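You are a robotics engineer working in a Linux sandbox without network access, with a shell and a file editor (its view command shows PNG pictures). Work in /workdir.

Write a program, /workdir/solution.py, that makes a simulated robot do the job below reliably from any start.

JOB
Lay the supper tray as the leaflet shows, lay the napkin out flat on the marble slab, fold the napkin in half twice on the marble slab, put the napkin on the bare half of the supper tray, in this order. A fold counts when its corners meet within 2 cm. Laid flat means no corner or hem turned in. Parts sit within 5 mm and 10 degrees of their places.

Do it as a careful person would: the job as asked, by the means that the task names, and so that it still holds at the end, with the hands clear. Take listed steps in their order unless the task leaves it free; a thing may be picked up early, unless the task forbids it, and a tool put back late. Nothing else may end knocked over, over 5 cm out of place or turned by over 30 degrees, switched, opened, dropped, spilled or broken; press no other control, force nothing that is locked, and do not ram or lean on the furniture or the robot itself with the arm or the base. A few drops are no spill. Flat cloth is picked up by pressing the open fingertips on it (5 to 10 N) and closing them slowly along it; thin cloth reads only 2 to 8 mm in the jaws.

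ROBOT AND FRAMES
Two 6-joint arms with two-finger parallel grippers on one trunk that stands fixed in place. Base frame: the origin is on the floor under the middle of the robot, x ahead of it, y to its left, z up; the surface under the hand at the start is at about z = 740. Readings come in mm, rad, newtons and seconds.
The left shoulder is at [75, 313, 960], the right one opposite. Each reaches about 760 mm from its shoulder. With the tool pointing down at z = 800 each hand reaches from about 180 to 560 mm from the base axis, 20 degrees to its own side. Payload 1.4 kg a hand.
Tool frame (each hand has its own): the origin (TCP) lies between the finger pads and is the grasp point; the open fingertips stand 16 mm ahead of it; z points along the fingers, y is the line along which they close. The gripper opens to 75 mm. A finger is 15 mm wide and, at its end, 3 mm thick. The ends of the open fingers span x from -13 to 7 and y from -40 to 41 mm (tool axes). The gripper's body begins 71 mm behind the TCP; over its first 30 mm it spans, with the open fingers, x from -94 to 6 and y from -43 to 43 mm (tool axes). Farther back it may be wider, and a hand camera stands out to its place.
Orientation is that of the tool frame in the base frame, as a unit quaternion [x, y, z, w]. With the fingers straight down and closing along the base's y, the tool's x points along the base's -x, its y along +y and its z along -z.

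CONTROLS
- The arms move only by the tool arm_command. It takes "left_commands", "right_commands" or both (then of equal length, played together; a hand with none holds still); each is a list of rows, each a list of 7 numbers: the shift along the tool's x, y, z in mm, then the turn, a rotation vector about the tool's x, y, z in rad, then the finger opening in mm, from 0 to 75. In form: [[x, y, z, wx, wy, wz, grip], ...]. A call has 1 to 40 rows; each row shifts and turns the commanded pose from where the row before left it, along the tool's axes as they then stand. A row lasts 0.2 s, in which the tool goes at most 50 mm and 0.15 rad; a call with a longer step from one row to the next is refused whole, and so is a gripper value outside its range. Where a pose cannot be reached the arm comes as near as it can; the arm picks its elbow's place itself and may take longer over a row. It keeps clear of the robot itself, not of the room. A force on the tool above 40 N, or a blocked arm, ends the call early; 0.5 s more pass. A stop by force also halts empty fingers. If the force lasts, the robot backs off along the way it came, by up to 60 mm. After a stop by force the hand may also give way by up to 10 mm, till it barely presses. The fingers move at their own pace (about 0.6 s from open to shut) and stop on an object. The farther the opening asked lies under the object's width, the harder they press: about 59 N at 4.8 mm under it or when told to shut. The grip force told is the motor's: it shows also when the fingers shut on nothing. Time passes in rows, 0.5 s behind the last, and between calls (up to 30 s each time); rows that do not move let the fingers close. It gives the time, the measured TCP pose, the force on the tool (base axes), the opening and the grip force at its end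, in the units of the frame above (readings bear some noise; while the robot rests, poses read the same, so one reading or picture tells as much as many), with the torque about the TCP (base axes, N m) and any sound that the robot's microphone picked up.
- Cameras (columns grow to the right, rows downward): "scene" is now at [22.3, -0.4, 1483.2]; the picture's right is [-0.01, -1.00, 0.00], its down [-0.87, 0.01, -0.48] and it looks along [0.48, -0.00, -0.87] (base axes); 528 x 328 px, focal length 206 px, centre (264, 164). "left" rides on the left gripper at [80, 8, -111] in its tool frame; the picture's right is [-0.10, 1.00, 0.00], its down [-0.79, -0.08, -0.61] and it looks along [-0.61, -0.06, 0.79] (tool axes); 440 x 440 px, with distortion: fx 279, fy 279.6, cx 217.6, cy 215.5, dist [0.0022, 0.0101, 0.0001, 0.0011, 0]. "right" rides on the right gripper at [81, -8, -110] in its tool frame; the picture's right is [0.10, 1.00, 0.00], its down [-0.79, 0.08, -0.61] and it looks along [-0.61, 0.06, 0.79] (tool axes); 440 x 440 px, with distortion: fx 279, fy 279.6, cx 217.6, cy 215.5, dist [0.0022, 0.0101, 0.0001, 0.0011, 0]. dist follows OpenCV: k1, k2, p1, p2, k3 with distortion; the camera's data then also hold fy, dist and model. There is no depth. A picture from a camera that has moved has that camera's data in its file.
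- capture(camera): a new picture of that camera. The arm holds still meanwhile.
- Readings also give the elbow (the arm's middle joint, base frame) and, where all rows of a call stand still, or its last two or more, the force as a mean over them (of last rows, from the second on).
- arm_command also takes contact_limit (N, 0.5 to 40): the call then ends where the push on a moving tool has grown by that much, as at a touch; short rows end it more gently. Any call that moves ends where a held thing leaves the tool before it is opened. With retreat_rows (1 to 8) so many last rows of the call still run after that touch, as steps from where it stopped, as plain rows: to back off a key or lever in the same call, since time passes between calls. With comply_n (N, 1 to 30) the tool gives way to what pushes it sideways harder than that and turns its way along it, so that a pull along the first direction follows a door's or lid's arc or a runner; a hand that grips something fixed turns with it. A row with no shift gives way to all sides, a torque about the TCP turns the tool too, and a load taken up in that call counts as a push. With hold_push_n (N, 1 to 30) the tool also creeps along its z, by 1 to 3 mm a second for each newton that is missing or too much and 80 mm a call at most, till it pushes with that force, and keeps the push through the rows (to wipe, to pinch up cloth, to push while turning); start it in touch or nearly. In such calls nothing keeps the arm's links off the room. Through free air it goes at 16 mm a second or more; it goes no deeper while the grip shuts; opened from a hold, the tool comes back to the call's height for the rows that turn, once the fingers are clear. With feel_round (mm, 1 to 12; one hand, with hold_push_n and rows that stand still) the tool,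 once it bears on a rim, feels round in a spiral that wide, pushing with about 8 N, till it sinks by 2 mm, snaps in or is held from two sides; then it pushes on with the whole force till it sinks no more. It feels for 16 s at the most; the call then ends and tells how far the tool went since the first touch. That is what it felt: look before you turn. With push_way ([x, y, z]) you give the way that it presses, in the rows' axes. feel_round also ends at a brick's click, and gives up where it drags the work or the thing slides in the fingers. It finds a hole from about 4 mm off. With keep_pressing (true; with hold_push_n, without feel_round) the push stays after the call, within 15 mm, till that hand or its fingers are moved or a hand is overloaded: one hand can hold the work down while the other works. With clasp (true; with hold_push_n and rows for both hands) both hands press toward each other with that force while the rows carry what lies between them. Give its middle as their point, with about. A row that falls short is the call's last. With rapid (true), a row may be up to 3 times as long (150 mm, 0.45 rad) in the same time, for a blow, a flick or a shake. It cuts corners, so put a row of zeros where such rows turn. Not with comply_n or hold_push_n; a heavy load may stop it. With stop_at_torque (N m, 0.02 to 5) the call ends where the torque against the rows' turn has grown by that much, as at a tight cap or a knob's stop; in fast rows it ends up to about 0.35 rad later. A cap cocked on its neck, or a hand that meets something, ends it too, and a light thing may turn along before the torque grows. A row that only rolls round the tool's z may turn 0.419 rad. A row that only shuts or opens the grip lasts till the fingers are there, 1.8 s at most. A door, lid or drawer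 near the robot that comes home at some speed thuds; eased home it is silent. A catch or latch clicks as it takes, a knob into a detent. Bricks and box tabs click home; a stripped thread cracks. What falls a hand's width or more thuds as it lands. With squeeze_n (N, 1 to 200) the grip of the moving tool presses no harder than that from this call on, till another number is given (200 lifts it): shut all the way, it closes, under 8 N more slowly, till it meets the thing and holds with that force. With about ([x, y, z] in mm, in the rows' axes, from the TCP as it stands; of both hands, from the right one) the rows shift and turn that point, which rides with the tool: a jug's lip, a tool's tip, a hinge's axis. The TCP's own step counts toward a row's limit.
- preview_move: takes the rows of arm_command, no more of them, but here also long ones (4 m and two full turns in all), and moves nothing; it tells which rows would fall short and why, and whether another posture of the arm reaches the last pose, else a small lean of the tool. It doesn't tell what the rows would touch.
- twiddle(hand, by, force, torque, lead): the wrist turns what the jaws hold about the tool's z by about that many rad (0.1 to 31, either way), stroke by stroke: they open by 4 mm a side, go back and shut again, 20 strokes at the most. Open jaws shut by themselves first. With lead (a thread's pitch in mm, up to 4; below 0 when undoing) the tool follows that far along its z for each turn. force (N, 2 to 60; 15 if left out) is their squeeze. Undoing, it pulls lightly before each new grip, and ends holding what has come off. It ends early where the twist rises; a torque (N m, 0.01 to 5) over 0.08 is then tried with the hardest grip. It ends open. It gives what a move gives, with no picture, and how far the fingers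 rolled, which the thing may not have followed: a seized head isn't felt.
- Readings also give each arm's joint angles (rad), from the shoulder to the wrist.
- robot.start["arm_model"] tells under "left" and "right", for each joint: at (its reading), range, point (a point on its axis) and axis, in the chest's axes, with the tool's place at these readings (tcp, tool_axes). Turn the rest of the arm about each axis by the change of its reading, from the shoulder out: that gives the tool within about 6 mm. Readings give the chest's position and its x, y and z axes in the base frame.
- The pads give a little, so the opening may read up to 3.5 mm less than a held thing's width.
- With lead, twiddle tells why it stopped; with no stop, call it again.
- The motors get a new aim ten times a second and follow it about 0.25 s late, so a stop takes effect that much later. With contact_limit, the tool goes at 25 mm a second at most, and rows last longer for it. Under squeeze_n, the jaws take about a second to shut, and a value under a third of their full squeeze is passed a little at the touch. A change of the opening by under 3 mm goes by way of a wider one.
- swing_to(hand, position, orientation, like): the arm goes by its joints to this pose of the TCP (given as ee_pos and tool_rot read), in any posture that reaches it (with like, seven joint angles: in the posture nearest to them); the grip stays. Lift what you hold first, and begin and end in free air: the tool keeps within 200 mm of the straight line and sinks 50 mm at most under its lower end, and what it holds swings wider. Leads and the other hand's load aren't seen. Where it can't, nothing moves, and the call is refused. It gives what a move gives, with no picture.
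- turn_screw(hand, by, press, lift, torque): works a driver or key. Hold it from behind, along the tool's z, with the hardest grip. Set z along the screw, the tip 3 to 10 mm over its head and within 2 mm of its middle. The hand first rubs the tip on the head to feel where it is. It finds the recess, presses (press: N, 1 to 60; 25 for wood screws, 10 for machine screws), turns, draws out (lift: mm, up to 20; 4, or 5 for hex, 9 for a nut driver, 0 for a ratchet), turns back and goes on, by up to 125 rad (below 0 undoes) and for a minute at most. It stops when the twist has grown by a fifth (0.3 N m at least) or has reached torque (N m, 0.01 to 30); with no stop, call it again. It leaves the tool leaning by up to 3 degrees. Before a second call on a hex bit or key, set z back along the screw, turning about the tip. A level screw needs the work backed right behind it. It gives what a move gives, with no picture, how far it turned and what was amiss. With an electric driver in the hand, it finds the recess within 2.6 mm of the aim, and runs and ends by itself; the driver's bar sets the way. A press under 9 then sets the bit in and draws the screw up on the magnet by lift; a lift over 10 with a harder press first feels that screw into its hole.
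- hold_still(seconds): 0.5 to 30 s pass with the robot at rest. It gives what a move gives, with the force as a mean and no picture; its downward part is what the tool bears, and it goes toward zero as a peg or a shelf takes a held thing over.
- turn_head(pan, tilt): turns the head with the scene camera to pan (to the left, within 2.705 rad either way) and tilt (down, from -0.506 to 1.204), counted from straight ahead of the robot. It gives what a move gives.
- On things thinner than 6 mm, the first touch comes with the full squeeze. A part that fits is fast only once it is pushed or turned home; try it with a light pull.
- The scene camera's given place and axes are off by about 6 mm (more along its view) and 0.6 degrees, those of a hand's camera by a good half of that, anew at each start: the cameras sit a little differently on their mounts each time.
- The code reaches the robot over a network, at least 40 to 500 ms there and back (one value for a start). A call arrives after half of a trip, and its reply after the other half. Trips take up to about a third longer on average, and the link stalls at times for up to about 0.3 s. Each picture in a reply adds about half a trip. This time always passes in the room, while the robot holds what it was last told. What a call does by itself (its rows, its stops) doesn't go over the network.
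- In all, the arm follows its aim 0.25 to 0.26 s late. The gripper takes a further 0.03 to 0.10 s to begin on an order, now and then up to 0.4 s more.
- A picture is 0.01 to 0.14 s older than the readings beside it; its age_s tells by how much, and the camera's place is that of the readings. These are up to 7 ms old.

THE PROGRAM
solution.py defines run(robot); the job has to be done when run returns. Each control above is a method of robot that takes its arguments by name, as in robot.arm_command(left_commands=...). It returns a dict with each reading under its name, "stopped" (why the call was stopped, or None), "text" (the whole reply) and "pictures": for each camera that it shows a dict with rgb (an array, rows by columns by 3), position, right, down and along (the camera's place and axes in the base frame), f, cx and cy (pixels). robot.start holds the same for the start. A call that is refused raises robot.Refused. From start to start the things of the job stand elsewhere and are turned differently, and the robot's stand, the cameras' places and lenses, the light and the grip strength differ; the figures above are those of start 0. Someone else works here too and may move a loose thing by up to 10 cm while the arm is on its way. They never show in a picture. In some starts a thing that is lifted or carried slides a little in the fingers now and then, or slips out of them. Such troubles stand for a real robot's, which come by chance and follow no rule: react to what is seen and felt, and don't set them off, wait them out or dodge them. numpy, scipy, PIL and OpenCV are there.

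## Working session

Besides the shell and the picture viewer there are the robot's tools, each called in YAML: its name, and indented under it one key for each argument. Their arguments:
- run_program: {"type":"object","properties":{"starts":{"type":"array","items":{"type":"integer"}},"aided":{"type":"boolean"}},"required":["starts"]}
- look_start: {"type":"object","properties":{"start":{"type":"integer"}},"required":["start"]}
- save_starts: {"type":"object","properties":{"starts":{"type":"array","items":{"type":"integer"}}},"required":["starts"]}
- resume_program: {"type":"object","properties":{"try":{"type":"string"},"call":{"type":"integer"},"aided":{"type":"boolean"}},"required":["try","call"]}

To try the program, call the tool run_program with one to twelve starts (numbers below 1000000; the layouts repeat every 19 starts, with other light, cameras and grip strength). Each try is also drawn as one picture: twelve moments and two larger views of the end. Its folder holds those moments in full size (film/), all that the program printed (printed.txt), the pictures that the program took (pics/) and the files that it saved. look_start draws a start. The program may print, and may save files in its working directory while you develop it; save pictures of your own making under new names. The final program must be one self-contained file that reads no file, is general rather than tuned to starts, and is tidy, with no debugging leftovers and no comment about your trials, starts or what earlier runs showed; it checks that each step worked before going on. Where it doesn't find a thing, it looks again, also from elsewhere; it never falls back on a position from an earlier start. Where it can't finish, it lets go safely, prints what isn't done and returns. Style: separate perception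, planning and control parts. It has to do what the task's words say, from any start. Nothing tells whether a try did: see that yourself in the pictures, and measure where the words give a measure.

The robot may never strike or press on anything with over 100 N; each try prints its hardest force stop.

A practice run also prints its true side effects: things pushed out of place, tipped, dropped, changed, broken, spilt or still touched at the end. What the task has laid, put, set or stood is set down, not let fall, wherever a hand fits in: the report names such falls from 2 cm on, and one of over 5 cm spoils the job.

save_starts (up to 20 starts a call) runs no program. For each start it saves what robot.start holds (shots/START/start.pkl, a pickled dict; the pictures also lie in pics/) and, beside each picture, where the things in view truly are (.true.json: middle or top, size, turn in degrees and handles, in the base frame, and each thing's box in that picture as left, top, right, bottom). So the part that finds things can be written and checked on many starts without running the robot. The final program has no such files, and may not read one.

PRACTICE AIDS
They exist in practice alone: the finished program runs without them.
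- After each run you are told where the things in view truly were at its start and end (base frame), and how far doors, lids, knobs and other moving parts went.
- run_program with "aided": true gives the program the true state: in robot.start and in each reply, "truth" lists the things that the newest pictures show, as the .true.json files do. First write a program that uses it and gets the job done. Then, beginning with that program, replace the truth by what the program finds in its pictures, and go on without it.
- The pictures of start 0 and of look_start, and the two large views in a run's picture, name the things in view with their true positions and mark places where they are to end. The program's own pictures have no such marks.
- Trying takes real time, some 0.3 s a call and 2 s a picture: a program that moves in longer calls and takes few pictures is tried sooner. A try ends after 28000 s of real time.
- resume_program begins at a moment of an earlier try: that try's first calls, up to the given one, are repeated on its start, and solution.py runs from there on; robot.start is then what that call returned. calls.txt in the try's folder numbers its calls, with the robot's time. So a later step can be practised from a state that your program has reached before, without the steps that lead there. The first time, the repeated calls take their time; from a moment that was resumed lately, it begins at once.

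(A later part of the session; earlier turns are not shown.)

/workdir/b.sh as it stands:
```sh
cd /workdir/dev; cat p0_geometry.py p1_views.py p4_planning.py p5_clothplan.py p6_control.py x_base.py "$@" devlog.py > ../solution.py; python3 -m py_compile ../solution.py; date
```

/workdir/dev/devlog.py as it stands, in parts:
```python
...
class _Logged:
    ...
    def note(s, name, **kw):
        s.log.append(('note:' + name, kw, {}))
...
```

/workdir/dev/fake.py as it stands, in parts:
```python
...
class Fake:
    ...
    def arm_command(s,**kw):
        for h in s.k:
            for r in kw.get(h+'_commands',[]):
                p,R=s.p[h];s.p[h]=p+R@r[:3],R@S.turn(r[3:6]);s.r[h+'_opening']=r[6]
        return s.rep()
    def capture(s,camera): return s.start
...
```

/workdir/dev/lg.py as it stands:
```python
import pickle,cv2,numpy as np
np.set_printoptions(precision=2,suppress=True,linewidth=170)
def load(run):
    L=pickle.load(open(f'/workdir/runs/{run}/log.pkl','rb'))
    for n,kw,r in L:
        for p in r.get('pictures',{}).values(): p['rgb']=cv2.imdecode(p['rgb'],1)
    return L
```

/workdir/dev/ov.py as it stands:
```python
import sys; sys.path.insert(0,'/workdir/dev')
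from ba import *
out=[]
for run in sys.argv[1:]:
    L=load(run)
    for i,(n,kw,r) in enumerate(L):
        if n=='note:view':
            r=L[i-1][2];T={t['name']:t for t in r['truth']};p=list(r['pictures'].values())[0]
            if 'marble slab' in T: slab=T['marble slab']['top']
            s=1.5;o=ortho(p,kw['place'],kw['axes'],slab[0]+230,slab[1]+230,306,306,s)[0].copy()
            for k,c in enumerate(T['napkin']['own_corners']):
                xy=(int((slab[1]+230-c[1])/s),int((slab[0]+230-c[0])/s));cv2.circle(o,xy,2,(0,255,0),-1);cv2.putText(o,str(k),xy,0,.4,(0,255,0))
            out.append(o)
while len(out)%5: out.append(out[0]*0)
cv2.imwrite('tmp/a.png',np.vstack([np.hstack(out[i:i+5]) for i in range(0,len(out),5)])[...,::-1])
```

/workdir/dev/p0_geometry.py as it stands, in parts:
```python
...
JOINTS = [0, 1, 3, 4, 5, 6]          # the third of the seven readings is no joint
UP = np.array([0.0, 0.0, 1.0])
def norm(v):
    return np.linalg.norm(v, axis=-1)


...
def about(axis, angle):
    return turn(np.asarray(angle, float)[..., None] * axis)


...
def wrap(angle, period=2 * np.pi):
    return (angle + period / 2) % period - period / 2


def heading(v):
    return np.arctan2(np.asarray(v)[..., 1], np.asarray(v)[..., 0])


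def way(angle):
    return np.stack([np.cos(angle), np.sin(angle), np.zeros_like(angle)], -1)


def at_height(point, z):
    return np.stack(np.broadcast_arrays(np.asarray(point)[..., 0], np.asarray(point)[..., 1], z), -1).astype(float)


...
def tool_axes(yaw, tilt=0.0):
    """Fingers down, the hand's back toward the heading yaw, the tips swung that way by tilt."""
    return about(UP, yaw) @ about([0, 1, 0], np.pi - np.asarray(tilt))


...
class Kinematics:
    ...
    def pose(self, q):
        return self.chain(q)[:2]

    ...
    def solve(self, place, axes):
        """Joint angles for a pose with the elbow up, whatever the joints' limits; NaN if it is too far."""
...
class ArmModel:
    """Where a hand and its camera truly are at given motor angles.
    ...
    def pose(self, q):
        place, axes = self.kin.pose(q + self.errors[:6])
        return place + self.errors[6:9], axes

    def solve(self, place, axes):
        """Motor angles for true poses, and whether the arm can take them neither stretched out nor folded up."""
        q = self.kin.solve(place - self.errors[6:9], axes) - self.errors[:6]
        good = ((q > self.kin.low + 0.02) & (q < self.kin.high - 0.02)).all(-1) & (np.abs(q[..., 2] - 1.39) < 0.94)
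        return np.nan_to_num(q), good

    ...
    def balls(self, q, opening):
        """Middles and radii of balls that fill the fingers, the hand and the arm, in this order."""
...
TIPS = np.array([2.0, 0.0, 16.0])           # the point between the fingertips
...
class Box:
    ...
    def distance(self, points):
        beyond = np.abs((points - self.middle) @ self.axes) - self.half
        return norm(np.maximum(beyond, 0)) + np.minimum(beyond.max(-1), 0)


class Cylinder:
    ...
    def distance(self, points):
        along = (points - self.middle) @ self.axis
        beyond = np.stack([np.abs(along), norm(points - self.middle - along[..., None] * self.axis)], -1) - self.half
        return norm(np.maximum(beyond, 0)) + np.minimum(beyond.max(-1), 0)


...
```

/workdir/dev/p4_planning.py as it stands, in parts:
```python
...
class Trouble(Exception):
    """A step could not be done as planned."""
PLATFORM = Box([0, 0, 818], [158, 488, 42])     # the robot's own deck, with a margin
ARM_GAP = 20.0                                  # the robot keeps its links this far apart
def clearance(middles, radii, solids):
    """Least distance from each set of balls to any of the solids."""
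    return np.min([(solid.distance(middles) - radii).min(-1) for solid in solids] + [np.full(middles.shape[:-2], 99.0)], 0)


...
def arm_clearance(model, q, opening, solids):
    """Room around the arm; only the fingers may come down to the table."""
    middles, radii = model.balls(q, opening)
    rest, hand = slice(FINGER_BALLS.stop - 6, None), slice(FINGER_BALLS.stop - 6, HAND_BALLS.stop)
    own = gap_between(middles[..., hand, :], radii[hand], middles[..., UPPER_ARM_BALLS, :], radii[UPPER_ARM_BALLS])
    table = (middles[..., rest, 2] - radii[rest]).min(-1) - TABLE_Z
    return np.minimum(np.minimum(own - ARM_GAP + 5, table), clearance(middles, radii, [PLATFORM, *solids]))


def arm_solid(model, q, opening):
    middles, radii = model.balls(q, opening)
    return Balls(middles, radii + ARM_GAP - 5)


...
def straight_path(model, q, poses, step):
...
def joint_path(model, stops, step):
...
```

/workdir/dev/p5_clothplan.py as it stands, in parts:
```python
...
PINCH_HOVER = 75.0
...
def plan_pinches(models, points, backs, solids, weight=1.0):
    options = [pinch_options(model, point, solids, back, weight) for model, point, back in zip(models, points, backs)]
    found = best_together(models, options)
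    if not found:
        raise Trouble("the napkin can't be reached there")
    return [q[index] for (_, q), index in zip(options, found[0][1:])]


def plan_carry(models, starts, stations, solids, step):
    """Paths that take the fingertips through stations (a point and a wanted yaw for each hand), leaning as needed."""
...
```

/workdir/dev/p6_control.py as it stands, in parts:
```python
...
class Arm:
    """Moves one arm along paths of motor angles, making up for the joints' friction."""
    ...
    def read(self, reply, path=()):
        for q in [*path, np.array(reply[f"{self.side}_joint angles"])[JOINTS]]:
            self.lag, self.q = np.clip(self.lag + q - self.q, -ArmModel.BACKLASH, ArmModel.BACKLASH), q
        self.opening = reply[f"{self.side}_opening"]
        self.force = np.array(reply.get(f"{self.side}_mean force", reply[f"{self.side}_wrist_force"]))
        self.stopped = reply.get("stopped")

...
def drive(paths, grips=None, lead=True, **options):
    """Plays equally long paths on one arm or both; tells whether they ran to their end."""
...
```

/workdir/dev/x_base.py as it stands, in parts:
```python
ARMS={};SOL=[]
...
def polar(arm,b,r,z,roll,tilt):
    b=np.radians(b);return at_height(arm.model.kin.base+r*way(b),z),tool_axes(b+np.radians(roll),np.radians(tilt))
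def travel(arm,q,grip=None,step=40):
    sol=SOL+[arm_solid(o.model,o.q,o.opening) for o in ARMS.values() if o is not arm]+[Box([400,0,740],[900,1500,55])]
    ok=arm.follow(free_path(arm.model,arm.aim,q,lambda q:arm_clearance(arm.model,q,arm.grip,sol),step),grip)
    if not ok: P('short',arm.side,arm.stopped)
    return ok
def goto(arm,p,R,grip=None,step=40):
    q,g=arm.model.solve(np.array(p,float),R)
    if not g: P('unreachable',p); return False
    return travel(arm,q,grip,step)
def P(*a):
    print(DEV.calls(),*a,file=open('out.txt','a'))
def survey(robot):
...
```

run_program:
  starts: [10,3]
  aided: true

```text
start 10: the program ran to its end; ended at 51 s after 37 calls; force stops 0; side effects: none; picture: runs/009_start10/film.png
truly, at the start (base frame, mm): pudding cup middle [523.0, 489.0, 767.0], turned -138.0 degrees; cream bottle middle [343.0, 545.0, 790.0], turned 62.0 degrees; cinnamon shaker middle [371.0, 628.0, 769.0], turned -80.0 degrees; pudding spoon middle [264.0, 494.0, 765.0], turned -99.0 degrees; napkin middle [332.0, 213.0, 758.0], its own corners [[353.0, 291.0, 741.0], [363.0, 166.0, 741.0], [297.0, 111.0, 741.0], [220.0, 259.0, 741.0]], 32% lying open; marble slab top [365.0, 230.0, 740.0], turned -90.0 degrees; bare half of the supper tray top [286.0, -100.0, 748.0], turned -90.0 degrees; supper tray middle [350.0, -100.0, 752.0], turned -90.0 degrees; serving board middle [357.0, 475.0, 750.0], turned -99.0 degrees
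truly, at the end (base frame, mm): pudding cup middle [523.0, 489.0, 767.0], turned -138.0 degrees; cinnamon shaker middle [371.0, 628.0, 769.0], turned -80.0 degrees; napkin middle [332.0, 213.0, 758.0], its own corners [[353.0, 291.0, 741.0], [363.0, 166.0, 741.0], [297.0, 111.0, 741.0], [220.0, 259.0, 741.0]], 32% lying open; marble slab top [365.0, 230.0, 740.0], turned -90.0 degrees; bare half of the supper tray top [286.0, -100.0, 748.0], turned -90.0 degrees; serving board middle [357.0, 475.0, 750.0], turned -99.0 degrees; daisy pitcher middle [425.0, -498.0, 800.0], turned -90.0 degrees; coaster middle [275.0, -495.0, 743.0], turned -90.0 degrees; supper tray middle [350.0, -100.0, 752.0], turned -90.0 degrees; left lid clip middle [385.0, -610.0, 833.0], turned to 70.0 degrees (shut 0.0, open 70.0); supper tray leaflet middle [728.0, 152.0, 873.0], turned -103.0 degrees
truly, parts that move: left lid clip turns from 0 (shut) to 70 (open) degrees: 70 at the start, 70 to 70 on the way, 70 at the end
Traceback (most recent call last):
  File "solution.py", line 836, in run
    try: _run(w)
         ~~~~^^^
  File "solution.py", line 793, in run
    C=overview(L,slab)
  File "solution.py", line 777, in overview
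    goto(a,[max(300,slab[0]-90),slab[1]-35,990],tool_axes(0,0.02),75);v=a.look();n=truth()['napkin'];P('nap',(np.array(n['own_corners'])-slab).ravel(),{k:v for k,v in n.items() if 'corn' not in k and k not in('name','centre')})
    ~~~~^^^^^^^^^^^^^^^^^^^^^^^^^^^^^^^^^^^^^^^^^^^^^^^^^^^^^^^^^^^^^
  File "solution.py", line 738, in goto
    return travel(arm,q,grip,step)
  File "solution.py", line 732, in travel
    ok=arm.follow(free_path(arm.model,arm.aim,q,lambda q:arm_clearance(arm.model,q,arm.grip,sol),step),grip)
                  ~~~~~~~~~^^^^^^^^^^^^^^^^^^^^^^^^^^^^^^^^^^^^^^^^^^^^^^^^^^^^^^^^^^^^^^^^^^^^^^^^^^^
  File "solution.py", line 534, in free_path
    raise Trouble("no free path")
<run_path>.Trouble: no free path

real time 48 cpu 3

start 3: the program ran to its end; ended at 55 s after 39 calls; force stops 0; side effects: none; picture: runs/009_start3/film.png
truly, at the start (base frame, mm): pudding cup middle [571.0, 608.0, 767.0], turned 56.0 degrees; cream bottle middle [408.0, 746.0, 759.0], turned -171.0 degrees; cinnamon shaker middle [337.0, 726.0, 755.0], turned 12.0 degrees; pudding spoon middle [305.0, 595.0, 765.0], turned -79.0 degrees; napkin middle [382.0, 313.0, 758.0], its own corners [[403.0, 391.0, 741.0], [413.0, 266.0, 741.0], [347.0, 211.0, 741.0], [270.0, 359.0, 741.0]], 32% lying open; marble slab top [415.0, 330.0, 740.0], turned -90.0 degrees; bare half of the supper tray top [336.0, 0.0, 748.0], turned -90.0 degrees; supper tray middle [400.0, 0.0, 752.0], turned -90.0 degrees; serving board middle [399.0, 609.0, 750.0], turned -79.0 degrees
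truly, at the end (base frame, mm): pudding cup middle [571.0, 608.0, 767.0], turned 56.0 degrees; cream bottle middle [408.0, 746.0, 759.0], turned -171.0 degrees; cinnamon shaker middle [337.0, 726.0, 755.0], turned 12.0 degrees; pudding spoon middle [305.0, 595.0, 765.0], turned -79.0 degrees; napkin middle [382.0, 313.0, 758.0], its own corners [[403.0, 391.0, 741.0], [413.0, 266.0, 741.0], [347.0, 211.0, 741.0], [270.0, 359.0, 741.0]], 32% lying open; marble slab top [415.0, 330.0, 740.0], turned -90.0 degrees; bare half of the supper tray top [336.0, 0.0, 748.0], turned -90.0 degrees; coaster middle [325.0, -395.0, 743.0], turned -90.0 degrees; daisy pitcher middle [475.0, -398.0, 800.0], turned -90.0 degrees; left lid clip middle [435.0, -510.0, 833.0], turned to 70.0 degrees (shut 0.0, open 70.0); supper tray middle [400.0, 0.0, 752.0], turned -90.0 degrees; little slow cooker middle [407.0, -620.0, 788.0], turned -90.0 degrees; serving board middle [399.0, 609.0, 750.0], turned -79.0 degrees; supper tray leaflet middle [726.0, 229.0, 873.0], turned -80.0 degrees
truly, parts that move: left lid clip turns from 0 (shut) to 70 (open) degrees: 70 at the start, 70 to 70 on the way, 70 at the end
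Traceback (most recent call last):
  File "solution.py", line 836, in run
    try: _run(w)
         ~~~~^^^
  File "solution.py", line 794, in run
    park()
    ~~~~^^
  File "solution.py", line 786, in park
    def park(): goto(R,*polar(R,10,280,980,0,0))
                ~~~~^^^^^^^^^^^^^^^^^^^^^^^^^^^^
  File "solution.py", line 738, in goto
    return travel(arm,q,grip,step)
  File "solution.py", line 732, in travel
    ok=arm.follow(free_path(arm.model,arm.aim,q,lambda q:arm_clearance(arm.model,q,arm.grip,sol),step),grip)
                  ~~~~~~~~~^^^^^^^^^^^^^^^^^^^^^^^^^^^^^^^^^^^^^^^^^^^^^^^^^^^^^^^^^^^^^^^^^^^^^^^^^^^
  File "solution.py", line 534, in free_path
    raise Trouble("no free path")
<run_path>.Trouble: no free path

real time 54 cpu 3
```

```bash
cd /workdir && cat runs/009_start*/out.txt; cat > tmp/t.py <<'E'
import sys,pickle,numpy as np
sys.path.insert(0,'/workdir');sys.path.insert(0,'/workdir/dev');from solution import *
from lg import load
Lg=load('009_start3');st=Lg[0][2]
M={s:ArmModel(st,s) for s in('left','right')}
for n,kw,r in Lg:
    if n=='note:models':
        for s in M:M[s].errors=kw[s]['errors']
    if 'left_joint angles' in r: q={s:np.array(r[s+'_joint angles'])[JOINTS] for s in M}
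class A:model=M['right']
m=M['right'];e,g=m.solve(*polar(A,10,280,980,0,0));print(q['right'],e,g)
sol=[arm_solid(M['left'],q['left'],75),Box([400,0,740],[900,1500,55])]
p=joint_path(m,[q['right'],e],20)
for s in ([],sol[:1],sol[1:]):print(arm_clearance(m,p,75,s))
b,r=m.balls(p,75);print(PLATFORM.distance(b)[0]-r)
E
python3 tmp/t.py
```

```text
37 cal 0.25179567195905556 1880
37 [ 0.6  0.  -0.1  0.3  1.1  0.2] [ 0.3  1.4 -2.4 -5.7 -0.9  7.5]
37 [ 0.5  0.3 -0.1  2.1  1.5  3.3] [ 4.9  3.  -5.5 -1.9  1.1  0.4]
37 cal 0.2018274660599421 1421
37 [ 0.1 -0.  -0.2 -0.5  0.2  1.7] [-3.2  2.1 -0.9  0.7 -0.2 -3.4]
37 [-0.   0.  -0.   1.6 -0.7  0.1] [ 6.7  0.7 -3.1 -1.3 -0.7 -1.4]
39 nap [ -12.   61.    1.   -2.  -64.    1.  -68. -119.    1. -145.   29.    1.] {'top_z': 800.0, 'lies_open': 0.32}
[-0.    0.13  1.68  1.35  1.58 -0.01] [ 0.18  0.17  1.63  1.32  1.58 -0.  ] True
[11.01 11.01 11.01]
[11.01 11.01 11.01]
[11.01 11.01 11.01]
[195.44 191.6  200.   196.1  200.89 197.1  210.63 206.74 207.15 203.45 222.21 218.34 214.68 211.03 224.6  220.82 235.62 231.71 224.34 220.54 237.66 233.66 252.32 248.15
 238.46 234.42 264.25 259.78 294.9  290.1  253.41 252.09 250.79 276.96 275.51 274.07 302.4  300.84 299.29 277.32 301.14 323.83 280.51 263.42 236.51 351.25 379.39 344.
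 323.06 312.04 310.27 264.   211.73 159.46 107.18  54.91  11.01]
```

```bash
cd /workdir && python3 - <<'E'
s=open('dev/p4_planning.py').read()
s=s.replace("""    return np.minimum(np.minimum(own - ARM_GAP + 5, table), clearance(middles, radii, [PLATFORM, *solids]))""","""    around = clearance(middles[..., :-2, :], radii[:-2], [PLATFORM, *solids])
    return np.minimum(np.minimum(own - ARM_GAP + 5, table), around)""")
open('dev/p4_planning.py','w').write(s)
E
sh b.sh x_clothlib.py x_cloth.py
```

```text
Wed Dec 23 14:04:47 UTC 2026
```

run_program:
  starts: [10,3]
  aided: true

```text
start 10: the program ran to its end; ended at 180 s after 83 calls; force stops 0; side effects: supper napkin is still touched; picture: runs/010_start10/film.png
truly, at the start (base frame, mm): pudding cup middle [523.0, 489.0, 767.0], turned -138.0 degrees; cream bottle middle [343.0, 545.0, 790.0], turned 62.0 degrees; cinnamon shaker middle [371.0, 628.0, 769.0], turned -80.0 degrees; pudding spoon middle [264.0, 494.0, 765.0], turned -99.0 degrees; napkin middle [332.0, 213.0, 758.0], its own corners [[353.0, 291.0, 741.0], [363.0, 166.0, 741.0], [297.0, 111.0, 741.0], [220.0, 259.0, 741.0]], 32% lying open; marble slab top [365.0, 230.0, 740.0], turned -90.0 degrees; bare half of the supper tray top [286.0, -100.0, 748.0], turned -90.0 degrees; supper tray middle [350.0, -100.0, 752.0], turned -90.0 degrees; serving board middle [357.0, 475.0, 750.0], turned -99.0 degrees
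truly, at the end (base frame, mm): pudding cup middle [523.0, 489.0, 767.0], turned -138.0 degrees; cream bottle middle [343.0, 545.0, 790.0], turned 62.0 degrees; cinnamon shaker middle [371.0, 628.0, 769.0], turned -80.0 degrees; pudding spoon middle [264.0, 494.0, 765.0], turned -99.0 degrees; napkin middle [402.0, 103.0, 754.0], its own corners [[455.0, 168.0, 741.0], [393.0, 61.0, 741.0], [234.0, 56.0, 741.0], [446.0, 108.0, 747.0]], 33% lying open; marble slab top [365.0, 230.0, 740.0], turned -90.0 degrees; supper tray middle [350.0, -100.0, 752.0], turned -90.0 degrees; supper tray leaflet middle [728.0, 152.0, 873.0], turned -103.0 degrees; serving board middle [357.0, 475.0, 750.0], turned -99.0 degrees
truly, parts that move: left lid clip turns from 0 (shut) to 70 (open) degrees: 70 at the start, 70 to 70 on the way, 70 at the end
Traceback (most recent call last):
  File "solution.py", line 837, in run
    try: _run(w)
         ~~~~^^^
  File "solution.py", line 805, in run
    carry([L,R],both([(-105,35),(-55,90),(0,110),(60,85),(far-10,35),(far,12)],119),15);robot.capture(camera='scene')
    ~~~~~^^^^^^^^^^^^^^^^^^^^^^^^^^^^^^^^^^^^^^^^^^^^^^^^^^^^^^^^^^^^^^^^^^^^^^^^^^^^^^
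  File "solution.py", line 772, in carry
    paths=plan_carry([a.model for a in arms],[a.aim for a in arms],stations,SOL,step)
  File "solution.py", line 608, in plan_carry
    raise Trouble("the napkin can't be carried that way")
<run_path>.Trouble: the napkin can't be carried that way

real time 287 cpu 7

start 3: the program ran to its end; ended at 209 s after 100 calls; force stops 0; side effects: none; picture: runs/010_start3/film.png
truly, at the start (base frame, mm): pudding cup middle [571.0, 608.0, 767.0], turned 56.0 degrees; cream bottle middle [408.0, 746.0, 759.0], turned -171.0 degrees; cinnamon shaker middle [337.0, 726.0, 755.0], turned 12.0 degrees; pudding spoon middle [305.0, 595.0, 765.0], turned -79.0 degrees; napkin middle [382.0, 313.0, 758.0], its own corners [[403.0, 391.0, 741.0], [413.0, 266.0, 741.0], [347.0, 211.0, 741.0], [270.0, 359.0, 741.0]], 32% lying open; marble slab top [415.0, 330.0, 740.0], turned -90.0 degrees; bare half of the supper tray top [336.0, 0.0, 748.0], turned -90.0 degrees; supper tray middle [400.0, 0.0, 752.0], turned -90.0 degrees; serving board middle [399.0, 609.0, 750.0], turned -79.0 degrees
truly, at the end (base frame, mm): pudding cup middle [571.0, 608.0, 767.0], turned 56.0 degrees; cream bottle middle [408.0, 746.0, 759.0], turned -171.0 degrees; cinnamon shaker middle [337.0, 726.0, 755.0], turned 12.0 degrees; pudding spoon middle [305.0, 595.0, 765.0], turned -79.0 degrees; napkin middle [426.0, 359.0, 747.0], its own corners [[426.0, 422.0, 741.0], [489.0, 295.0, 741.0], [491.0, 193.0, 752.0], [370.0, 391.0, 753.0]], 33% lying open; marble slab top [415.0, 330.0, 740.0], turned -90.0 degrees; bare half of the supper tray top [336.0, 0.0, 748.0], turned -90.0 degrees; coaster middle [325.0, -395.0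, 743.0], turned -90.0 degrees; daisy pitcher middle [475.0, -398.0, 800.0], turned -90.0 degrees; supper tray middle [400.0, 0.0, 752.0], turned -90.0 degrees; serving board middle [399.0, 609.0, 750.0], turned -79.0 degrees; supper tray leaflet middle [726.0, 229.0, 873.0], turned -80.0 degrees
truly, parts that move: left lid clip turns from 0 (shut) to 70 (open) degrees: 70 at the start, 70 to 70 on the way, 70 at the end
real time 331 cpu 7
```

```bash
cd /workdir && cat runs/010_start*/out.txt | cut -c1-200; rm tmp/a.png; sed -i 's/%5/%6/; s/i+5/i+6/; s/len(out),5/len(out),6/' dev/ov.py; python3 dev/ov.py 010_start3 010_start10
```

```text
37 cal 0.25553896363434814 1855
37 [ 0.6  0.1 -0.2  0.3  1.   0.2] [-0.1  1.4 -2.2 -5.6 -1.1  7.5]
37 [ 0.5  0.3 -0.2  2.1  1.6  3.2] [ 4.9  2.9 -5.  -2.   1.2  0.3]
39 nap [ -12.   61.    1.   -2.  -64.    1.  -68. -119.    1. -145.   29.    1.] {'top_z': 800.0, 'lies_open': 0.32}
43 pressed left yaw -75.0 tilt -0.0 [-1.6  0.5 -2.5] [-2.3  0.1  6.2]
44 shut [1.9]
45 carried True [1.9] [-1.5 -0.5  0.4]
47 carried True [29.8] [-1.2 -0.6 -8.2]
49 nap [ 105.  138.    3.   63.  -51.    1.  -37. -119.    8.  -49.   99.   10.] {'top_z': 786.0, 'lies_open': 0.43}
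53 pressed left yaw -30.0 tilt -0.0 [-1.6  0.1 -2.2] [0.3 0.1 7.1]
53 pressed right yaw 45.0 tilt 14.0 [-2.7  0.  -0.1] [-1.6 -2.7  4.3]
54 shut [1.6, 1.6]
55 carried True [1.6, 1.6] [  0.5 -17.   -3.   -6.6  17.6  -1.5]
57 carried True [1.6, 1.6] [  4.6 -15.7  -2.9   2.1  20.3   0.3]
60 carried True [30.4, 30.1] [-0.   2.1 -2.8  0.6  3.4  3. ]
63 nap [  64.   87.    1.   84. -159.    1. -153. -135.    2. -143.   69.    3.] {'top_z': 772.0, 'lies_open': 0.71}
67 pressed left yaw 0.0 tilt -15.0 [-3.3  0.4  0.6] [-1.1 -0.1 11.1]
67 pressed right yaw 53.0 tilt 0.0 [-2.   0.2  0.7] [-2.6 -5.5  4.2]
68 shut [0.0, 1.6]
69 carried True [0.0, 1.6] [  1.8   2.5  -1.8  -3.4  -0.5 -11. ]
71 carried True [0.0, 1.6] [-3.8  0.9 -0.5  2.1 -3.6 -0.9]
73 carried True [30.1, 30.1] [ 1.3  1.3 -2.9  2.  -0.2 -7.8]
76 nap [  90.  -62.    1.   28. -169.    1. -133. -174.    1.   79. -121.   11.] {'top_z': 782.0, 'lies_open': 0.34}
80 pressed left yaw 53.0 tilt -0.0 [-6.5  3.6 17.3] [ 0.3 -0.1  1.3]
80 pressed right yaw -240.0 tilt -0.0 [-2.4 -0.9 42.4] [0.  0.6 1.9]
81 shut [0.0, 0.0]
37 cal 0.20547489694001764 1374
37 [ 0.2 -0.1 -0.1 -0.4  0.2  1.7] [-2.9  2.4 -1.8  0.8 -0.1 -3.4]
37 [ 0.1  0.2  0.   1.4 -0.8  0.4] [ 6.7 -0.2 -2.1 -1.4 -0.8 -1.3]
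39 nap [ -12.   61.    1.   -2.  -64.    1.  -68. -119.    1. -145.   29.    1.] {'top_z': 800.0, 'lies_open': 0.32}
43 pressed left yaw -75.0 tilt -0.0 [-0.1 -0.6 -1.3] [-1.9 -0.1  5.4]
44 shut [2.4]
45 carried True [2.4] [ 2.2 -1.2  3.1]
47 carried True [30.4] [ 0.1 -1.2 -8.2]
49 nap [ 109.  137.    1.   87.  -39.    1.   -4. -113.    8.  -43.   84.    1.] {'top_z': 789.0, 'lies_open': 0.37}
53 pressed left yaw -30.0 tilt -0.0 [-1.8 -0.6 -1.6] [-1.8 -0.3  7.5]
53 pressed right yaw 38.0 tilt 43.0 [0.3 5.7 5.8] [-3.3 -4.3  2.2]
54 shut [1.2, 1.6]
55 carried True [1.2, 2.0] [ 0.7 -9.2 -1.2 -7.7  7.2 -8.9]
57 carried True [1.2, 2.0] [-2.  -7.   1.4  1.1 11.6  7.3]
59 carried True [30.0, 29.6] [ 1.2  0.9 -0.5  0.7 -0.2 -9.6]
62 nap [  57.  106.    1.   92. -172.    1. -190. -160.    9. -183.   60.    8.] {'top_z': 766.0, 'lies_open': 0.85}
66 pressed left yaw -30.0 tilt -14.0 [-1.1 -0.8  1. ] [-2.2 -2.1 10.2]
66 pressed right yaw 60.0 tilt 14.0 [-2.   1.6  3. ] [-2.6 -6.8  4.3]
67 shut [1.6, 1.2]
68 carried True [1.6, 1.2] [ -2.6 -22.2  -3.1 -12.7  15.2   5. ]
70 carried True [1.6, 1.2] [ -3.9 -16.3  -0.3  -2.1  21.3  -2.2]
72 carried True [30.4, 29.6] [  1.3   0.7   0.1  -3.4   0.3 -12.7]
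75 nap [  58.   36.    6.  102. -107.    1. -164. -134.    9. -101.   85.    1.] {'top_z': 768.0, 'lies_open': 0.64}
79 pressed left yaw -60.0 tilt -0.0 [-1.6 -1.  -0.9] [-3.4 -1.   7.5]
79 pressed right yaw 53.0 tilt 22.0 [-2.   3.9  4. ] [-1.3 -5.3  3.2]
80 shut [1.2, 1.6]
81 carried True [1.2, 1.6] [-1.6 -8.8  1.6  1.3 13.8 10.5]
85 carried True [30.4, 29.6] [  0.5  -2.1  -6.9  -1.2  -2.  -13.8]
88 nap [  25.   91.    1.   81.  -41.    0.   79. -143.   13.  -31.   58.   15.] {'top_z': 774.0, 'lies_open': 0.32}
91 pressed left yaw -270.0 tilt -0.0 [-0.8 -1.9 -2.3] [-2.8 -0.8  8.5]
92 shut [0.0]
93 carried True [0.0] [-0.4  0.2 -0.9]
96 carried True [0.0] [0.3 1.2 2.6]
98 carried True [30.0] [ 0.4  0.9 -3.6]
100 nap [  11.   92.    1.   74.  -35.    1.   76. -137.   12.  -45.   61.   13.] {'top_z': 774.0, 'lies_open': 0.33}
```

View /workdir/tmp/a.png

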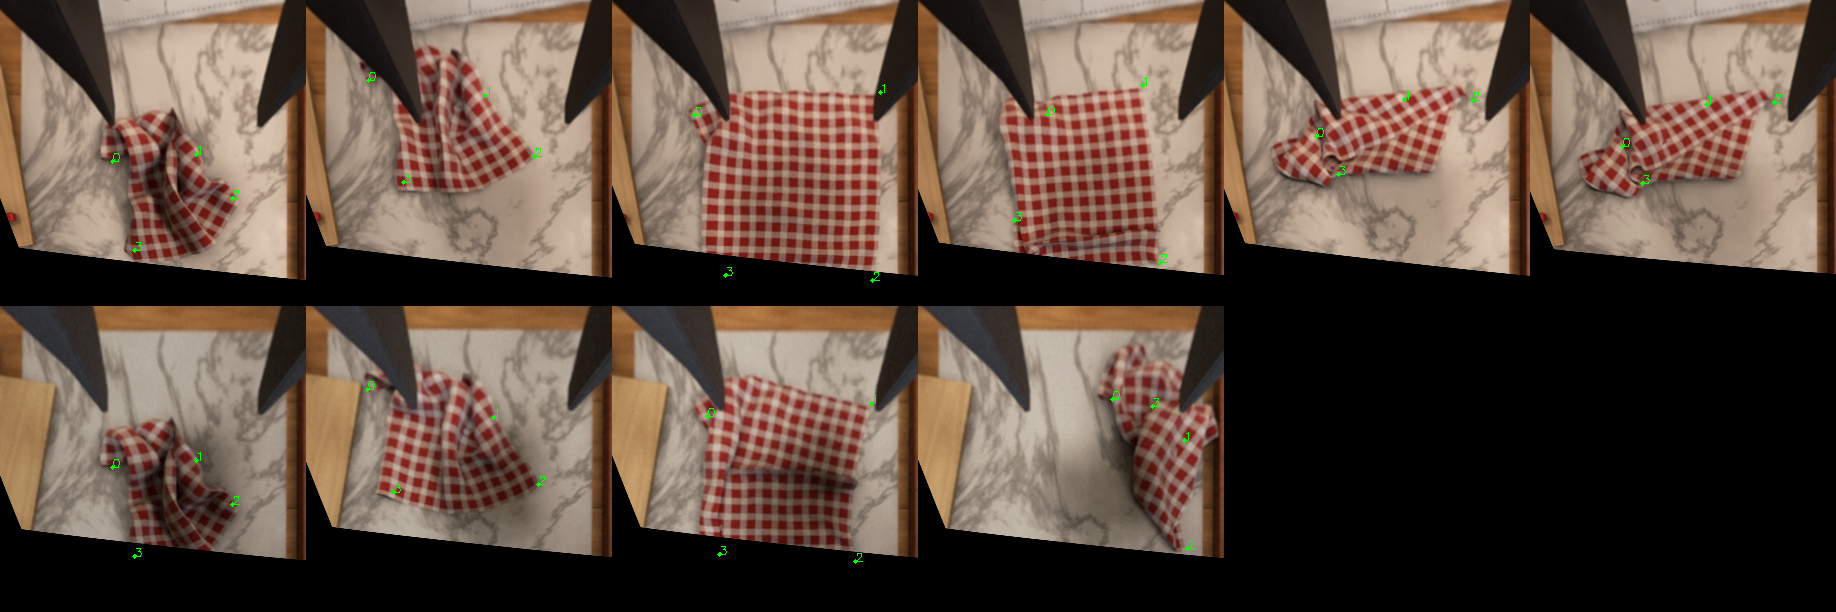

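```bash
cd /workdir
cat >> dev/x_base.py <<'E'
def begin(robot,resume=None):
    if robot.start['time_s']<1: return survey(robot)
    import pickle
    now=robot.start;Lg=pickle.load(open(f'/workdir/runs/{resume}/log.pkl','rb'));robot.start=Lg[0][2]
    for s in('left','right'):
        a=ARMS[s]=Arm(robot,s);a.read(now);a.aim=a.q;a.grip=a.opening if a.opening>4 else 0.
        a.model.errors=[kw for n,kw,r in Lg if n=='note:models'][-1][s]['errors']
    TR.update({t['name']:t for t in Lg[0][2]['truth']})
    return ARMS
TR={}
def truth():
    TR.update({t['name']:t for t in DEV.truth or []});return TR
E
cat > dev/x_clothlib.py <<'E'

def tips(a):
    p,R=a.model.pose(a.aim);return p+R@TIPS
def real(a):
    p,R=a.pose();return p+R@TIPS
def yaw_of(a):
    return heading(a.model.pose(a.aim)[1][:,1])-np.pi/2
def shift(arms,d,step):
    paths={}
    for a,dd in zip(arms,np.broadcast_to(d,(len(arms),3))):
        p,R=a.model.pose(a.aim);paths[a]=straight_path(a.model,a.aim,[(p+dd,R)],step)
    return drive(paths)
def pinch(arms,pts,backs,opening=36,depth=8,weight=1.):
    qs=plan_pinches([a.model for a in arms],pts,backs,SOL,weight)
    for a,q in zip(arms,qs): travel(a,q[0],opening)
    shift(arms,-UP*(PINCH_HOVER-20),25);todo=list(arms)
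    for k in range(3):
        shift(todo,-UP*(20+depth),8)
        for a,p in zip(arms,pts):
            if a in todo: pp,RR=a.pose();P('pressed',a.side,'yaw',np.degrees(yaw_of(a)).round(),'tilt',np.degrees(np.arcsin(-RR[2,0])).round(),pp+RR@TIPS-p,a.force)
        drive({a:[a.aim]*9 for a in todo},np.linspace(opening,0,8)[1:],lead=False);shift(todo,UP*(20+depth),10);P('shut',[a.opening for a in arms])
        todo=[a for a in todo if a.opening<.5]
        if not todo: return
        drive({a:[a.aim]*3 for a in todo},opening,lead=False)
    raise Trouble('no pinch')
def carry(arms,stations,step):
    paths=plan_carry([a.model for a in arms],[a.aim for a in arms],stations,SOL,step)
    ok=drive(dict(zip(arms,paths)));P('carried',ok,[a.opening for a in arms],np.array([(a.pose()[0]-a.model.pose(a.aim)[0]) for a in arms]).ravel())
def release(arms,op=36):
    drive({a:[a.aim]*3 for a in arms},[op/3,op*2/3,op],lead=False)
    carry(arms,[[(tips(a)+UP*h,yaw_of(a)) for a in arms] for h in (30,80)],20)
def overview(a,slab,dy=-35):
    p=np.array([max(300,slab[0]-120),slab[1]+dy,975])
    for t in (-.2,-.15,-.1,-.05,0,.05,.1):
        if a.model.solve(p,tool_axes(0,t))[1]: break
    goto(a,p,tool_axes(0,t),0);v=a.look();n=truth()['napkin'];P('nap',(np.array(n['own_corners'])-slab).ravel(),{k:v for k,v in n.items() if k not in('name','centre','own_corners')})
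    DEV.note('view',place=v.place,axes=v.axes,mid=slab+[0,dy+35,0])
    return np.array(n['own_corners'])
class X:
    def __init__(s,robot,resume):
        truth();A=begin(robot,resume);s.L,s.R=s.both=[A['left'],A['right']];s.robot=robot
        s.tray=tray=np.array(truth()['supper tray']['centre']); s.slab=slab=at_height(tray+[15,330,0],740)
        SOL[:]=[Box(tray,[170,115,12]),Box(tray+[125,0,30],[35,105,48]),Box(slab+[285,0,130],[5,330,150],about([0,1,0],.47))]
        s.mid=at_height([max(slab[0]-35,365),slab[1]-30],740)
    def look(s,dy=-35):
        goto(s.R,*polar(s.R,10,280,980,0,0));s.C=overview(s.L,s.slab,dy);return s.C
    def two(s,a,b,ins=20):
        C=s.C;s.u=u=heading(C[a]-C[b])-np.pi/2;k=np.sign((C.mean(0)-C[a])@way(u))
        d=[u+np.pi/2*(1-k)-k*np.pi/4,u+np.pi/2*(1-k)+k*np.pi/4]
        pinch(s.both,[at_height(C[i]+ins*way(w),740) for i,w in zip((a,b),d)],d,weight=.5)
        s.Y=[yaw_of(a)-u for a in s.both];s.half=norm(tips(s.L)-tips(s.R))/2;s.c=(tips(s.L)+tips(s.R))/2;s.k=k
    def st(s,c,u=0):
        return [(c+k*s.half*way(u+np.pi/2),y+u) for k,y in zip((1,-1),s.Y)]
    def lay(s):
        u=wrap(s.u);m=s.mid;c=at_height(s.c+s.k*70*way(u),880)
        carry(s.both,[s.st(c,u),s.st(at_height((c+m)/2,980),u*.6),s.st(m+[20,0,285],u*.2),s.st(m+[80,0,295])],25)
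        for i in range(6):
            g=norm(real(s.L)-real(s.R))/2;P('half',s.half,g,s.L.force,s.R.force)
            if s.half-g>5 or s.half>=124: break
            d=min(8,124-s.half);s.half+=d;shift(s.both,np.array([[0,d,0],[0,-d,0]]),4)
        s.half=min(s.half,g-1)
        carry(s.both,[s.st(m+[165,0,295])],15);s.robot.capture(camera='scene')
        carry(s.both,[s.st(m+[x,0,z]) for x,z in((160,270),(60,180),(-40,88),(-126,9))],15)
        release(s.both)
    def fold1(s):
        C=s.C;o=np.argsort(C[:,0]);a,b=sorted(o[:2],key=lambda i:-C[i,1]);f=sorted(o[2:],key=lambda i:-C[i,1])
        s.two(a,b);u1=heading(C[f[0]]-C[f[1]])-np.pi/2;g=at_height(C[f].mean(0)-14*way(u1),740);p=at_height(s.c,740);s.half-=1
        carry(s.both,[s.st(p+(g-p)*t+UP*z,u1*t+wrap(s.u)*(1-t)) for t,z in ((.1,45),(.3,90),(.55,105),(.8,70),(.95,30),(1,12))],12);s.robot.capture(camera='scene');s.L.look()
        release(s.both)
    def fold2(s):
        C=s.C;L=s.L;o=np.argsort(C[:,1])
        p=at_height(C[o[2:]].mean(0)+[-55,-20,0],740);g=at_height(C[o[:2]].mean(0)+[-55,20,0],740)
        pinch([L],[p],[np.pi/2],36,10);y=yaw_of(L)
        carry([L],[[(p+(g-p)*t+[0,0,z],y)] for t,z in((.1,45),(.3,90),(.55,105))],12);s.robot.capture(camera='scene');L.look()
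        carry([L],[[(p+(g-p)*t+[0,0,z],y)] for t,z in((.8,70),(.95,35),(1,18))],12)
        release([L])
E
cat > dev/x_cloth.py <<'E'

def run(robot):
    x=X(robot,None);L=x.L;x.look()
    p=x.slab+[0,55,0];pinch([L],[p],[np.radians(-75)]);y=yaw_of(L)
    carry([L],[[(p+d,y)] for d in np.array([[10,5,30],[100,60,30],[105,62,10]])],15);release([L]);x.look()
    x.two(3,2);x.lay();x.look()
    x.two(1,2);x.lay();x.look()
    x.fold1();x.look();x.fold2();x.look()
E
python3 - <<'E'
s=open('/workdir/dev/ov.py').read()
s=s.replace("if 'marble slab' in T: slab=T['marble slab']['top']","slab=kw['mid']")
open('/workdir/dev/ov.py','w').write(s)
E
sh b.sh x_clothlib.py x_cloth.py;  FLAT="[[130,100,0],[130,-170,0],[-140,-170,0],[-140,100,0]]" python3 - <<'E'
import re
s=open('/workdir/dev/fake.py').read()
s=s.replace("s.r[h+'_opening']=r[6]","s.r[h+'_opening']=max(r[6],1.5)")
open('/workdir/dev/fake.py','w').write(s)
E
FLAT="[[120,100,0],[120,-170,0],[-145,-170,0],[-145,100,0]]" python3 dev/fake.py 8 10 9 3 | cut -c1-100 | grep -v pressed
```

```text
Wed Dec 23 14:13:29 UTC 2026
Traceback (most recent call last):
  File "/workdir/solution.py", line 876, in run
    try: _run(w)
         ~~~~^^^
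  File "/workdir/solution.py", line 849, in run
    x.two(1,2);x.lay();x.look()
    ~~~~~^^^^^
  File "/workdir/solution.py", line 816, in two
    pinch(s.both,[at_height(C[i]+ins*way(w),740) for i,w in zip((a,b),d)],d,weight=.5)
    ~~~~~^^^^^^^^^^^^^^^^^^^^^^^^^^^^^^^^^^^^^^^^^^^^^^^^^^^^^^^^^^^^^^^^^^^^^^^^^^^^^
  File "/workdir/solution.py", line 781, in pinch
    for a,q in zip(arms,qs): travel(a,q[0],opening)
                             ~~~~~~^^^^^^^^^^^^^^^^
  File "/workdir/solution.py", line 733, in travel
    ok=arm.follow(free_path(arm.model,arm.aim,q,lambda q:arm_clearance(arm.model,q,arm.grip,sol),ste
                  ~~~~~~~~~^^^^^^^^^^^^^^^^^^^^^^^^^^^^^^^^^^^^^^^^^^^^^^^^^^^^^^^^^^^^^^^^^^^^^^^^^
  File "/workdir/solution.py", line 535, in free_path
    raise Trouble("no free path")
solution.Trouble: no free path

real time 2 cpu 2

real time 4 cpu 6

real time 4 cpu 10

Traceback (most recent call last):
  File "/workdir/solution.py", line 876, in run
    try: _run(w)
         ~~~~^^^
  File "/workdir/solution.py", line 849, in run
    x.two(1,2);x.lay();x.look()
    ~~~~~^^^^^
  File "/workdir/solution.py", line 816, in two
    pinch(s.both,[at_height(C[i]+ins*way(w),740) for i,w in zip((a,b),d)],d,weight=.5)
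    ~~~~~^^^^^^^^^^^^^^^^^^^^^^^^^^^^^^^^^^^^^^^^^^^^^^^^^^^^^^^^^^^^^^^^^^^^^^^^^^^^^
  File "/workdir/solution.py", line 781, in pinch
    for a,q in zip(arms,qs): travel(a,q[0],opening)
                             ~~~~~~^^^^^^^^^^^^^^^^
  File "/workdir/solution.py", line 733, in travel
    ok=arm.follow(free_path(arm.model,arm.aim,q,lambda q:arm_clearance(arm.model,q,arm.grip,sol),ste
                  ~~~~~~~~~^^^^^^^^^^^^^^^^^^^^^^^^^^^^^^^^^^^^^^^^^^^^^^^^^^^^^^^^^^^^^^^^^^^^^^^^^
  File "/workdir/solution.py", line 535, in free_path
    raise Trouble("no free path")
solution.Trouble: no free path

real time 2 cpu 12
```

run_program:
  starts: [10,9,4]
  aided: true

```text
start 10: the program ran to its end; ended at 261 s after 121 calls; force stops 0; side effects: none; picture: runs/011_start10/film.png
truly, at the start (base frame, mm): pudding cup middle [523.0, 489.0, 767.0], turned -138.0 degrees; cream bottle middle [343.0, 545.0, 790.0], turned 62.0 degrees; cinnamon shaker middle [371.0, 628.0, 769.0], turned -80.0 degrees; pudding spoon middle [264.0, 494.0, 765.0], turned -99.0 degrees; napkin middle [332.0, 213.0, 758.0], its own corners [[353.0, 291.0, 741.0], [363.0, 166.0, 741.0], [297.0, 111.0, 741.0], [220.0, 259.0, 741.0]], 32% lying open; marble slab top [365.0, 230.0, 740.0], turned -90.0 degrees; bare half of the supper tray top [286.0, -100.0, 748.0], turned -90.0 degrees; supper tray middle [350.0, -100.0, 752.0], turned -90.0 degrees; serving board middle [357.0, 475.0, 750.0], turned -99.0 degrees
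truly, at the end (base frame, mm): pudding cup middle [523.0, 489.0, 767.0], turned -138.0 degrees; cream bottle middle [343.0, 545.0, 790.0], turned 62.0 degrees; cinnamon shaker middle [371.0, 628.0, 769.0], turned -80.0 degrees; napkin middle [432.0, 255.0, 753.0], its own corners [[439.0, 332.0, 741.0], [486.0, 181.0, 741.0], [503.0, 191.0, 741.0], [411.0, 195.0, 757.0]], 22% lying open; marble slab top [365.0, 230.0, 740.0], turned -90.0 degrees; bare half of the supper tray top [286.0, -100.0, 748.0], turned -90.0 degrees; supper tray middle [350.0, -100.0, 752.0], turned -90.0 degrees; daisy pitcher middle [425.0, -498.0, 800.0], turned -90.0 degrees; coaster middle [275.0, -495.0, 743.0], turned -90.0 degrees; serving board middle [357.0, 475.0, 750.0], turned -99.0 degrees; left lid clip middle [385.0, -610.0, 833.0], turned to 70.0 degrees (shut 0.0, open 70.0); supper tray leaflet middle [728.0, 152.0, 873.0], turned -103.0 degrees
truly, parts that move: left lid clip turns from 0 (shut) to 70 (open) degrees: 70 at the start, 70 to 70 on the way, 70 at the end
real time 431 cpu 7

start 9: the program ran to its end; ended at 323 s after 123 calls; force stops 0; side effects: none; picture: runs/011_start9/film.png
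truly, at the start (base frame, mm): pudding cup middle [438.0, 676.0, 767.0], turned 165.0 degrees; cream bottle middle [680.0, 415.0, 759.0], turned 176.0 degrees; cinnamon shaker middle [485.0, 430.0, 755.0], turned -3.0 degrees; pudding spoon middle [347.0, 563.0, 765.0], turned -91.0 degrees; napkin middle [432.0, 263.0, 758.0], its own corners [[453.0, 341.0, 741.0], [463.0, 216.0, 741.0], [396.0, 161.0, 741.0], [319.0, 309.0, 741.0]], 32% lying open; marble slab top [465.0, 280.0, 740.0], turned -90.0 degrees; bare half of the supper tray top [386.0, -50.0, 748.0], turned -90.0 degrees; supper tray middle [450.0, -50.0, 752.0], turned -90.0 degrees; serving board middle [442.0, 558.0, 750.0], turned -91.0 degrees
truly, at the end (base frame, mm): cream bottle middle [680.0, 415.0, 759.0], turned 176.0 degrees; cinnamon shaker middle [485.0, 430.0, 755.0], turned -3.0 degrees; pudding spoon middle [347.0, 563.0, 765.0], turned -91.0 degrees; napkin middle [472.0, 202.0, 751.0], its own corners [[454.0, 335.0, 748.0], [442.0, 177.0, 758.0], [494.0, 106.0, 768.0], [527.0, 114.0, 745.0]], 28% lying open; marble slab top [465.0, 280.0, 740.0], turned -90.0 degrees; bare half of the supper tray top [386.0, -50.0, 748.0], turned -90.0 degrees; coaster middle [375.0, -445.0, 743.0], turned -90.0 degrees; supper tray middle [450.0, -50.0, 752.0], turned -90.0 degrees; daisy pitcher middle [525.0, -448.0, 800.0], turned -90.0 degrees; serving board middle [442.0, 558.0, 750.0], turned -91.0 degrees
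truly, parts that move: left lid clip turns from 0 (shut) to 70 (open) degrees: 70 at the start, 70 to 70 on the way, 70 at the end; little cooker dial turns from 0 (shut) to 180 (open) degrees: 0 at the start, 0 to 0 on the way, 0 at the end
real time 542 cpu 7

start 4: the program ran to its end; ended at 137 s after 74 calls; force stops 0; side effects: none; picture: runs/011_start4/film.png
truly, at the start (base frame, mm): pudding cup middle [322.0, 435.0, 767.0], turned 55.0 degrees; cream bottle middle [317.0, 672.0, 790.0], turned 147.0 degrees; cinnamon shaker middle [393.0, 674.0, 779.0], turned -1.0 degrees; pudding spoon middle [250.0, 596.0, 765.0], turned -82.0 degrees; napkin middle [332.0, 263.0, 758.0], its own corners [[353.0, 341.0, 741.0], [363.0, 216.0, 741.0], [296.0, 161.0, 741.0], [219.0, 309.0, 741.0]], 32% lying open; marble slab top [365.0, 280.0, 740.0], turned -90.0 degrees; bare half of the supper tray top [286.0, -50.0, 748.0], turned -90.0 degrees; supper tray middle [350.0, -50.0, 752.0], turned -90.0 degrees; serving board middle [345.0, 605.0, 750.0], turned -82.0 degrees
truly, at the end (base frame, mm): pudding cup middle [322.0, 435.0, 767.0], turned 55.0 degrees; cream bottle middle [317.0, 672.0, 790.0], turned 147.0 degrees; cinnamon shaker middle [393.0, 674.0, 779.0], turned -1.0 degrees; pudding spoon middle [250.0, 596.0, 765.0], turned -82.0 degrees; napkin middle [354.0, 281.0, 745.0], its own corners [[440.0, 391.0, 741.0], [475.0, 135.0, 741.0], [214.0, 148.0, 743.0], [221.0, 360.0, 744.0]], 77% lying open; marble slab top [365.0, 280.0, 740.0], turned -90.0 degrees; bare half of the supper tray top [286.0, -50.0, 748.0], turned -90.0 degrees; supper tray middle [350.0, -50.0, 752.0], turned -90.0 degrees; supper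 tray leaflet middle [697.0, 286.0, 873.0], turned -94.0 degrees; daisy pitcher middle [425.0, -448.0, 800.0], turned -90.0 degrees; coaster middle [275.0, -445.0, 743.0], turned -90.0 degrees; left lid clip middle [385.0, -560.0, 833.0], turned to 70.0 degrees (shut 0.0, open 70.0)
truly, parts that move: left lid clip turns from 0 (shut) to 70 (open) degrees: 70 at the start, 70 to 70 on the way, 70 at the end
Traceback (most recent call last):
  File "solution.py", line 876, in run
    try: _run(w)
         ~~~~^^^
  File "solution.py", line 849, in run
    x.two(1,2);x.lay();x.look()
    ~~~~~^^^^^
  File "solution.py", line 816, in two
    pinch(s.both,[at_height(C[i]+ins*way(w),740) for i,w in zip((a,b),d)],d,weight=.5)
    ~~~~~^^^^^^^^^^^^^^^^^^^^^^^^^^^^^^^^^^^^^^^^^^^^^^^^^^^^^^^^^^^^^^^^^^^^^^^^^^^^^
  File "solution.py", line 781, in pinch
    for a,q in zip(arms,qs): travel(a,q[0],opening)
                             ~~~~~~^^^^^^^^^^^^^^^^
  File "solution.py", line 733, in travel
    ok=arm.follow(free_path(arm.model,arm.aim,q,lambda q:arm_clearance(arm.model,q,arm.grip,sol),step),grip)
                  ~~~~~~~~~^^^^^^^^^^^^^^^^^^^^^^^^^^^^^^^^^^^^^^^^^^^^^^^^^^^^^^^^^^^^^^^^^^^^^^^^^^^
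  File "solution.py", line 535, in free_path
    raise Trouble("no free path")
<run_path>.Trouble: no free path

real time 204 cpu 5
```

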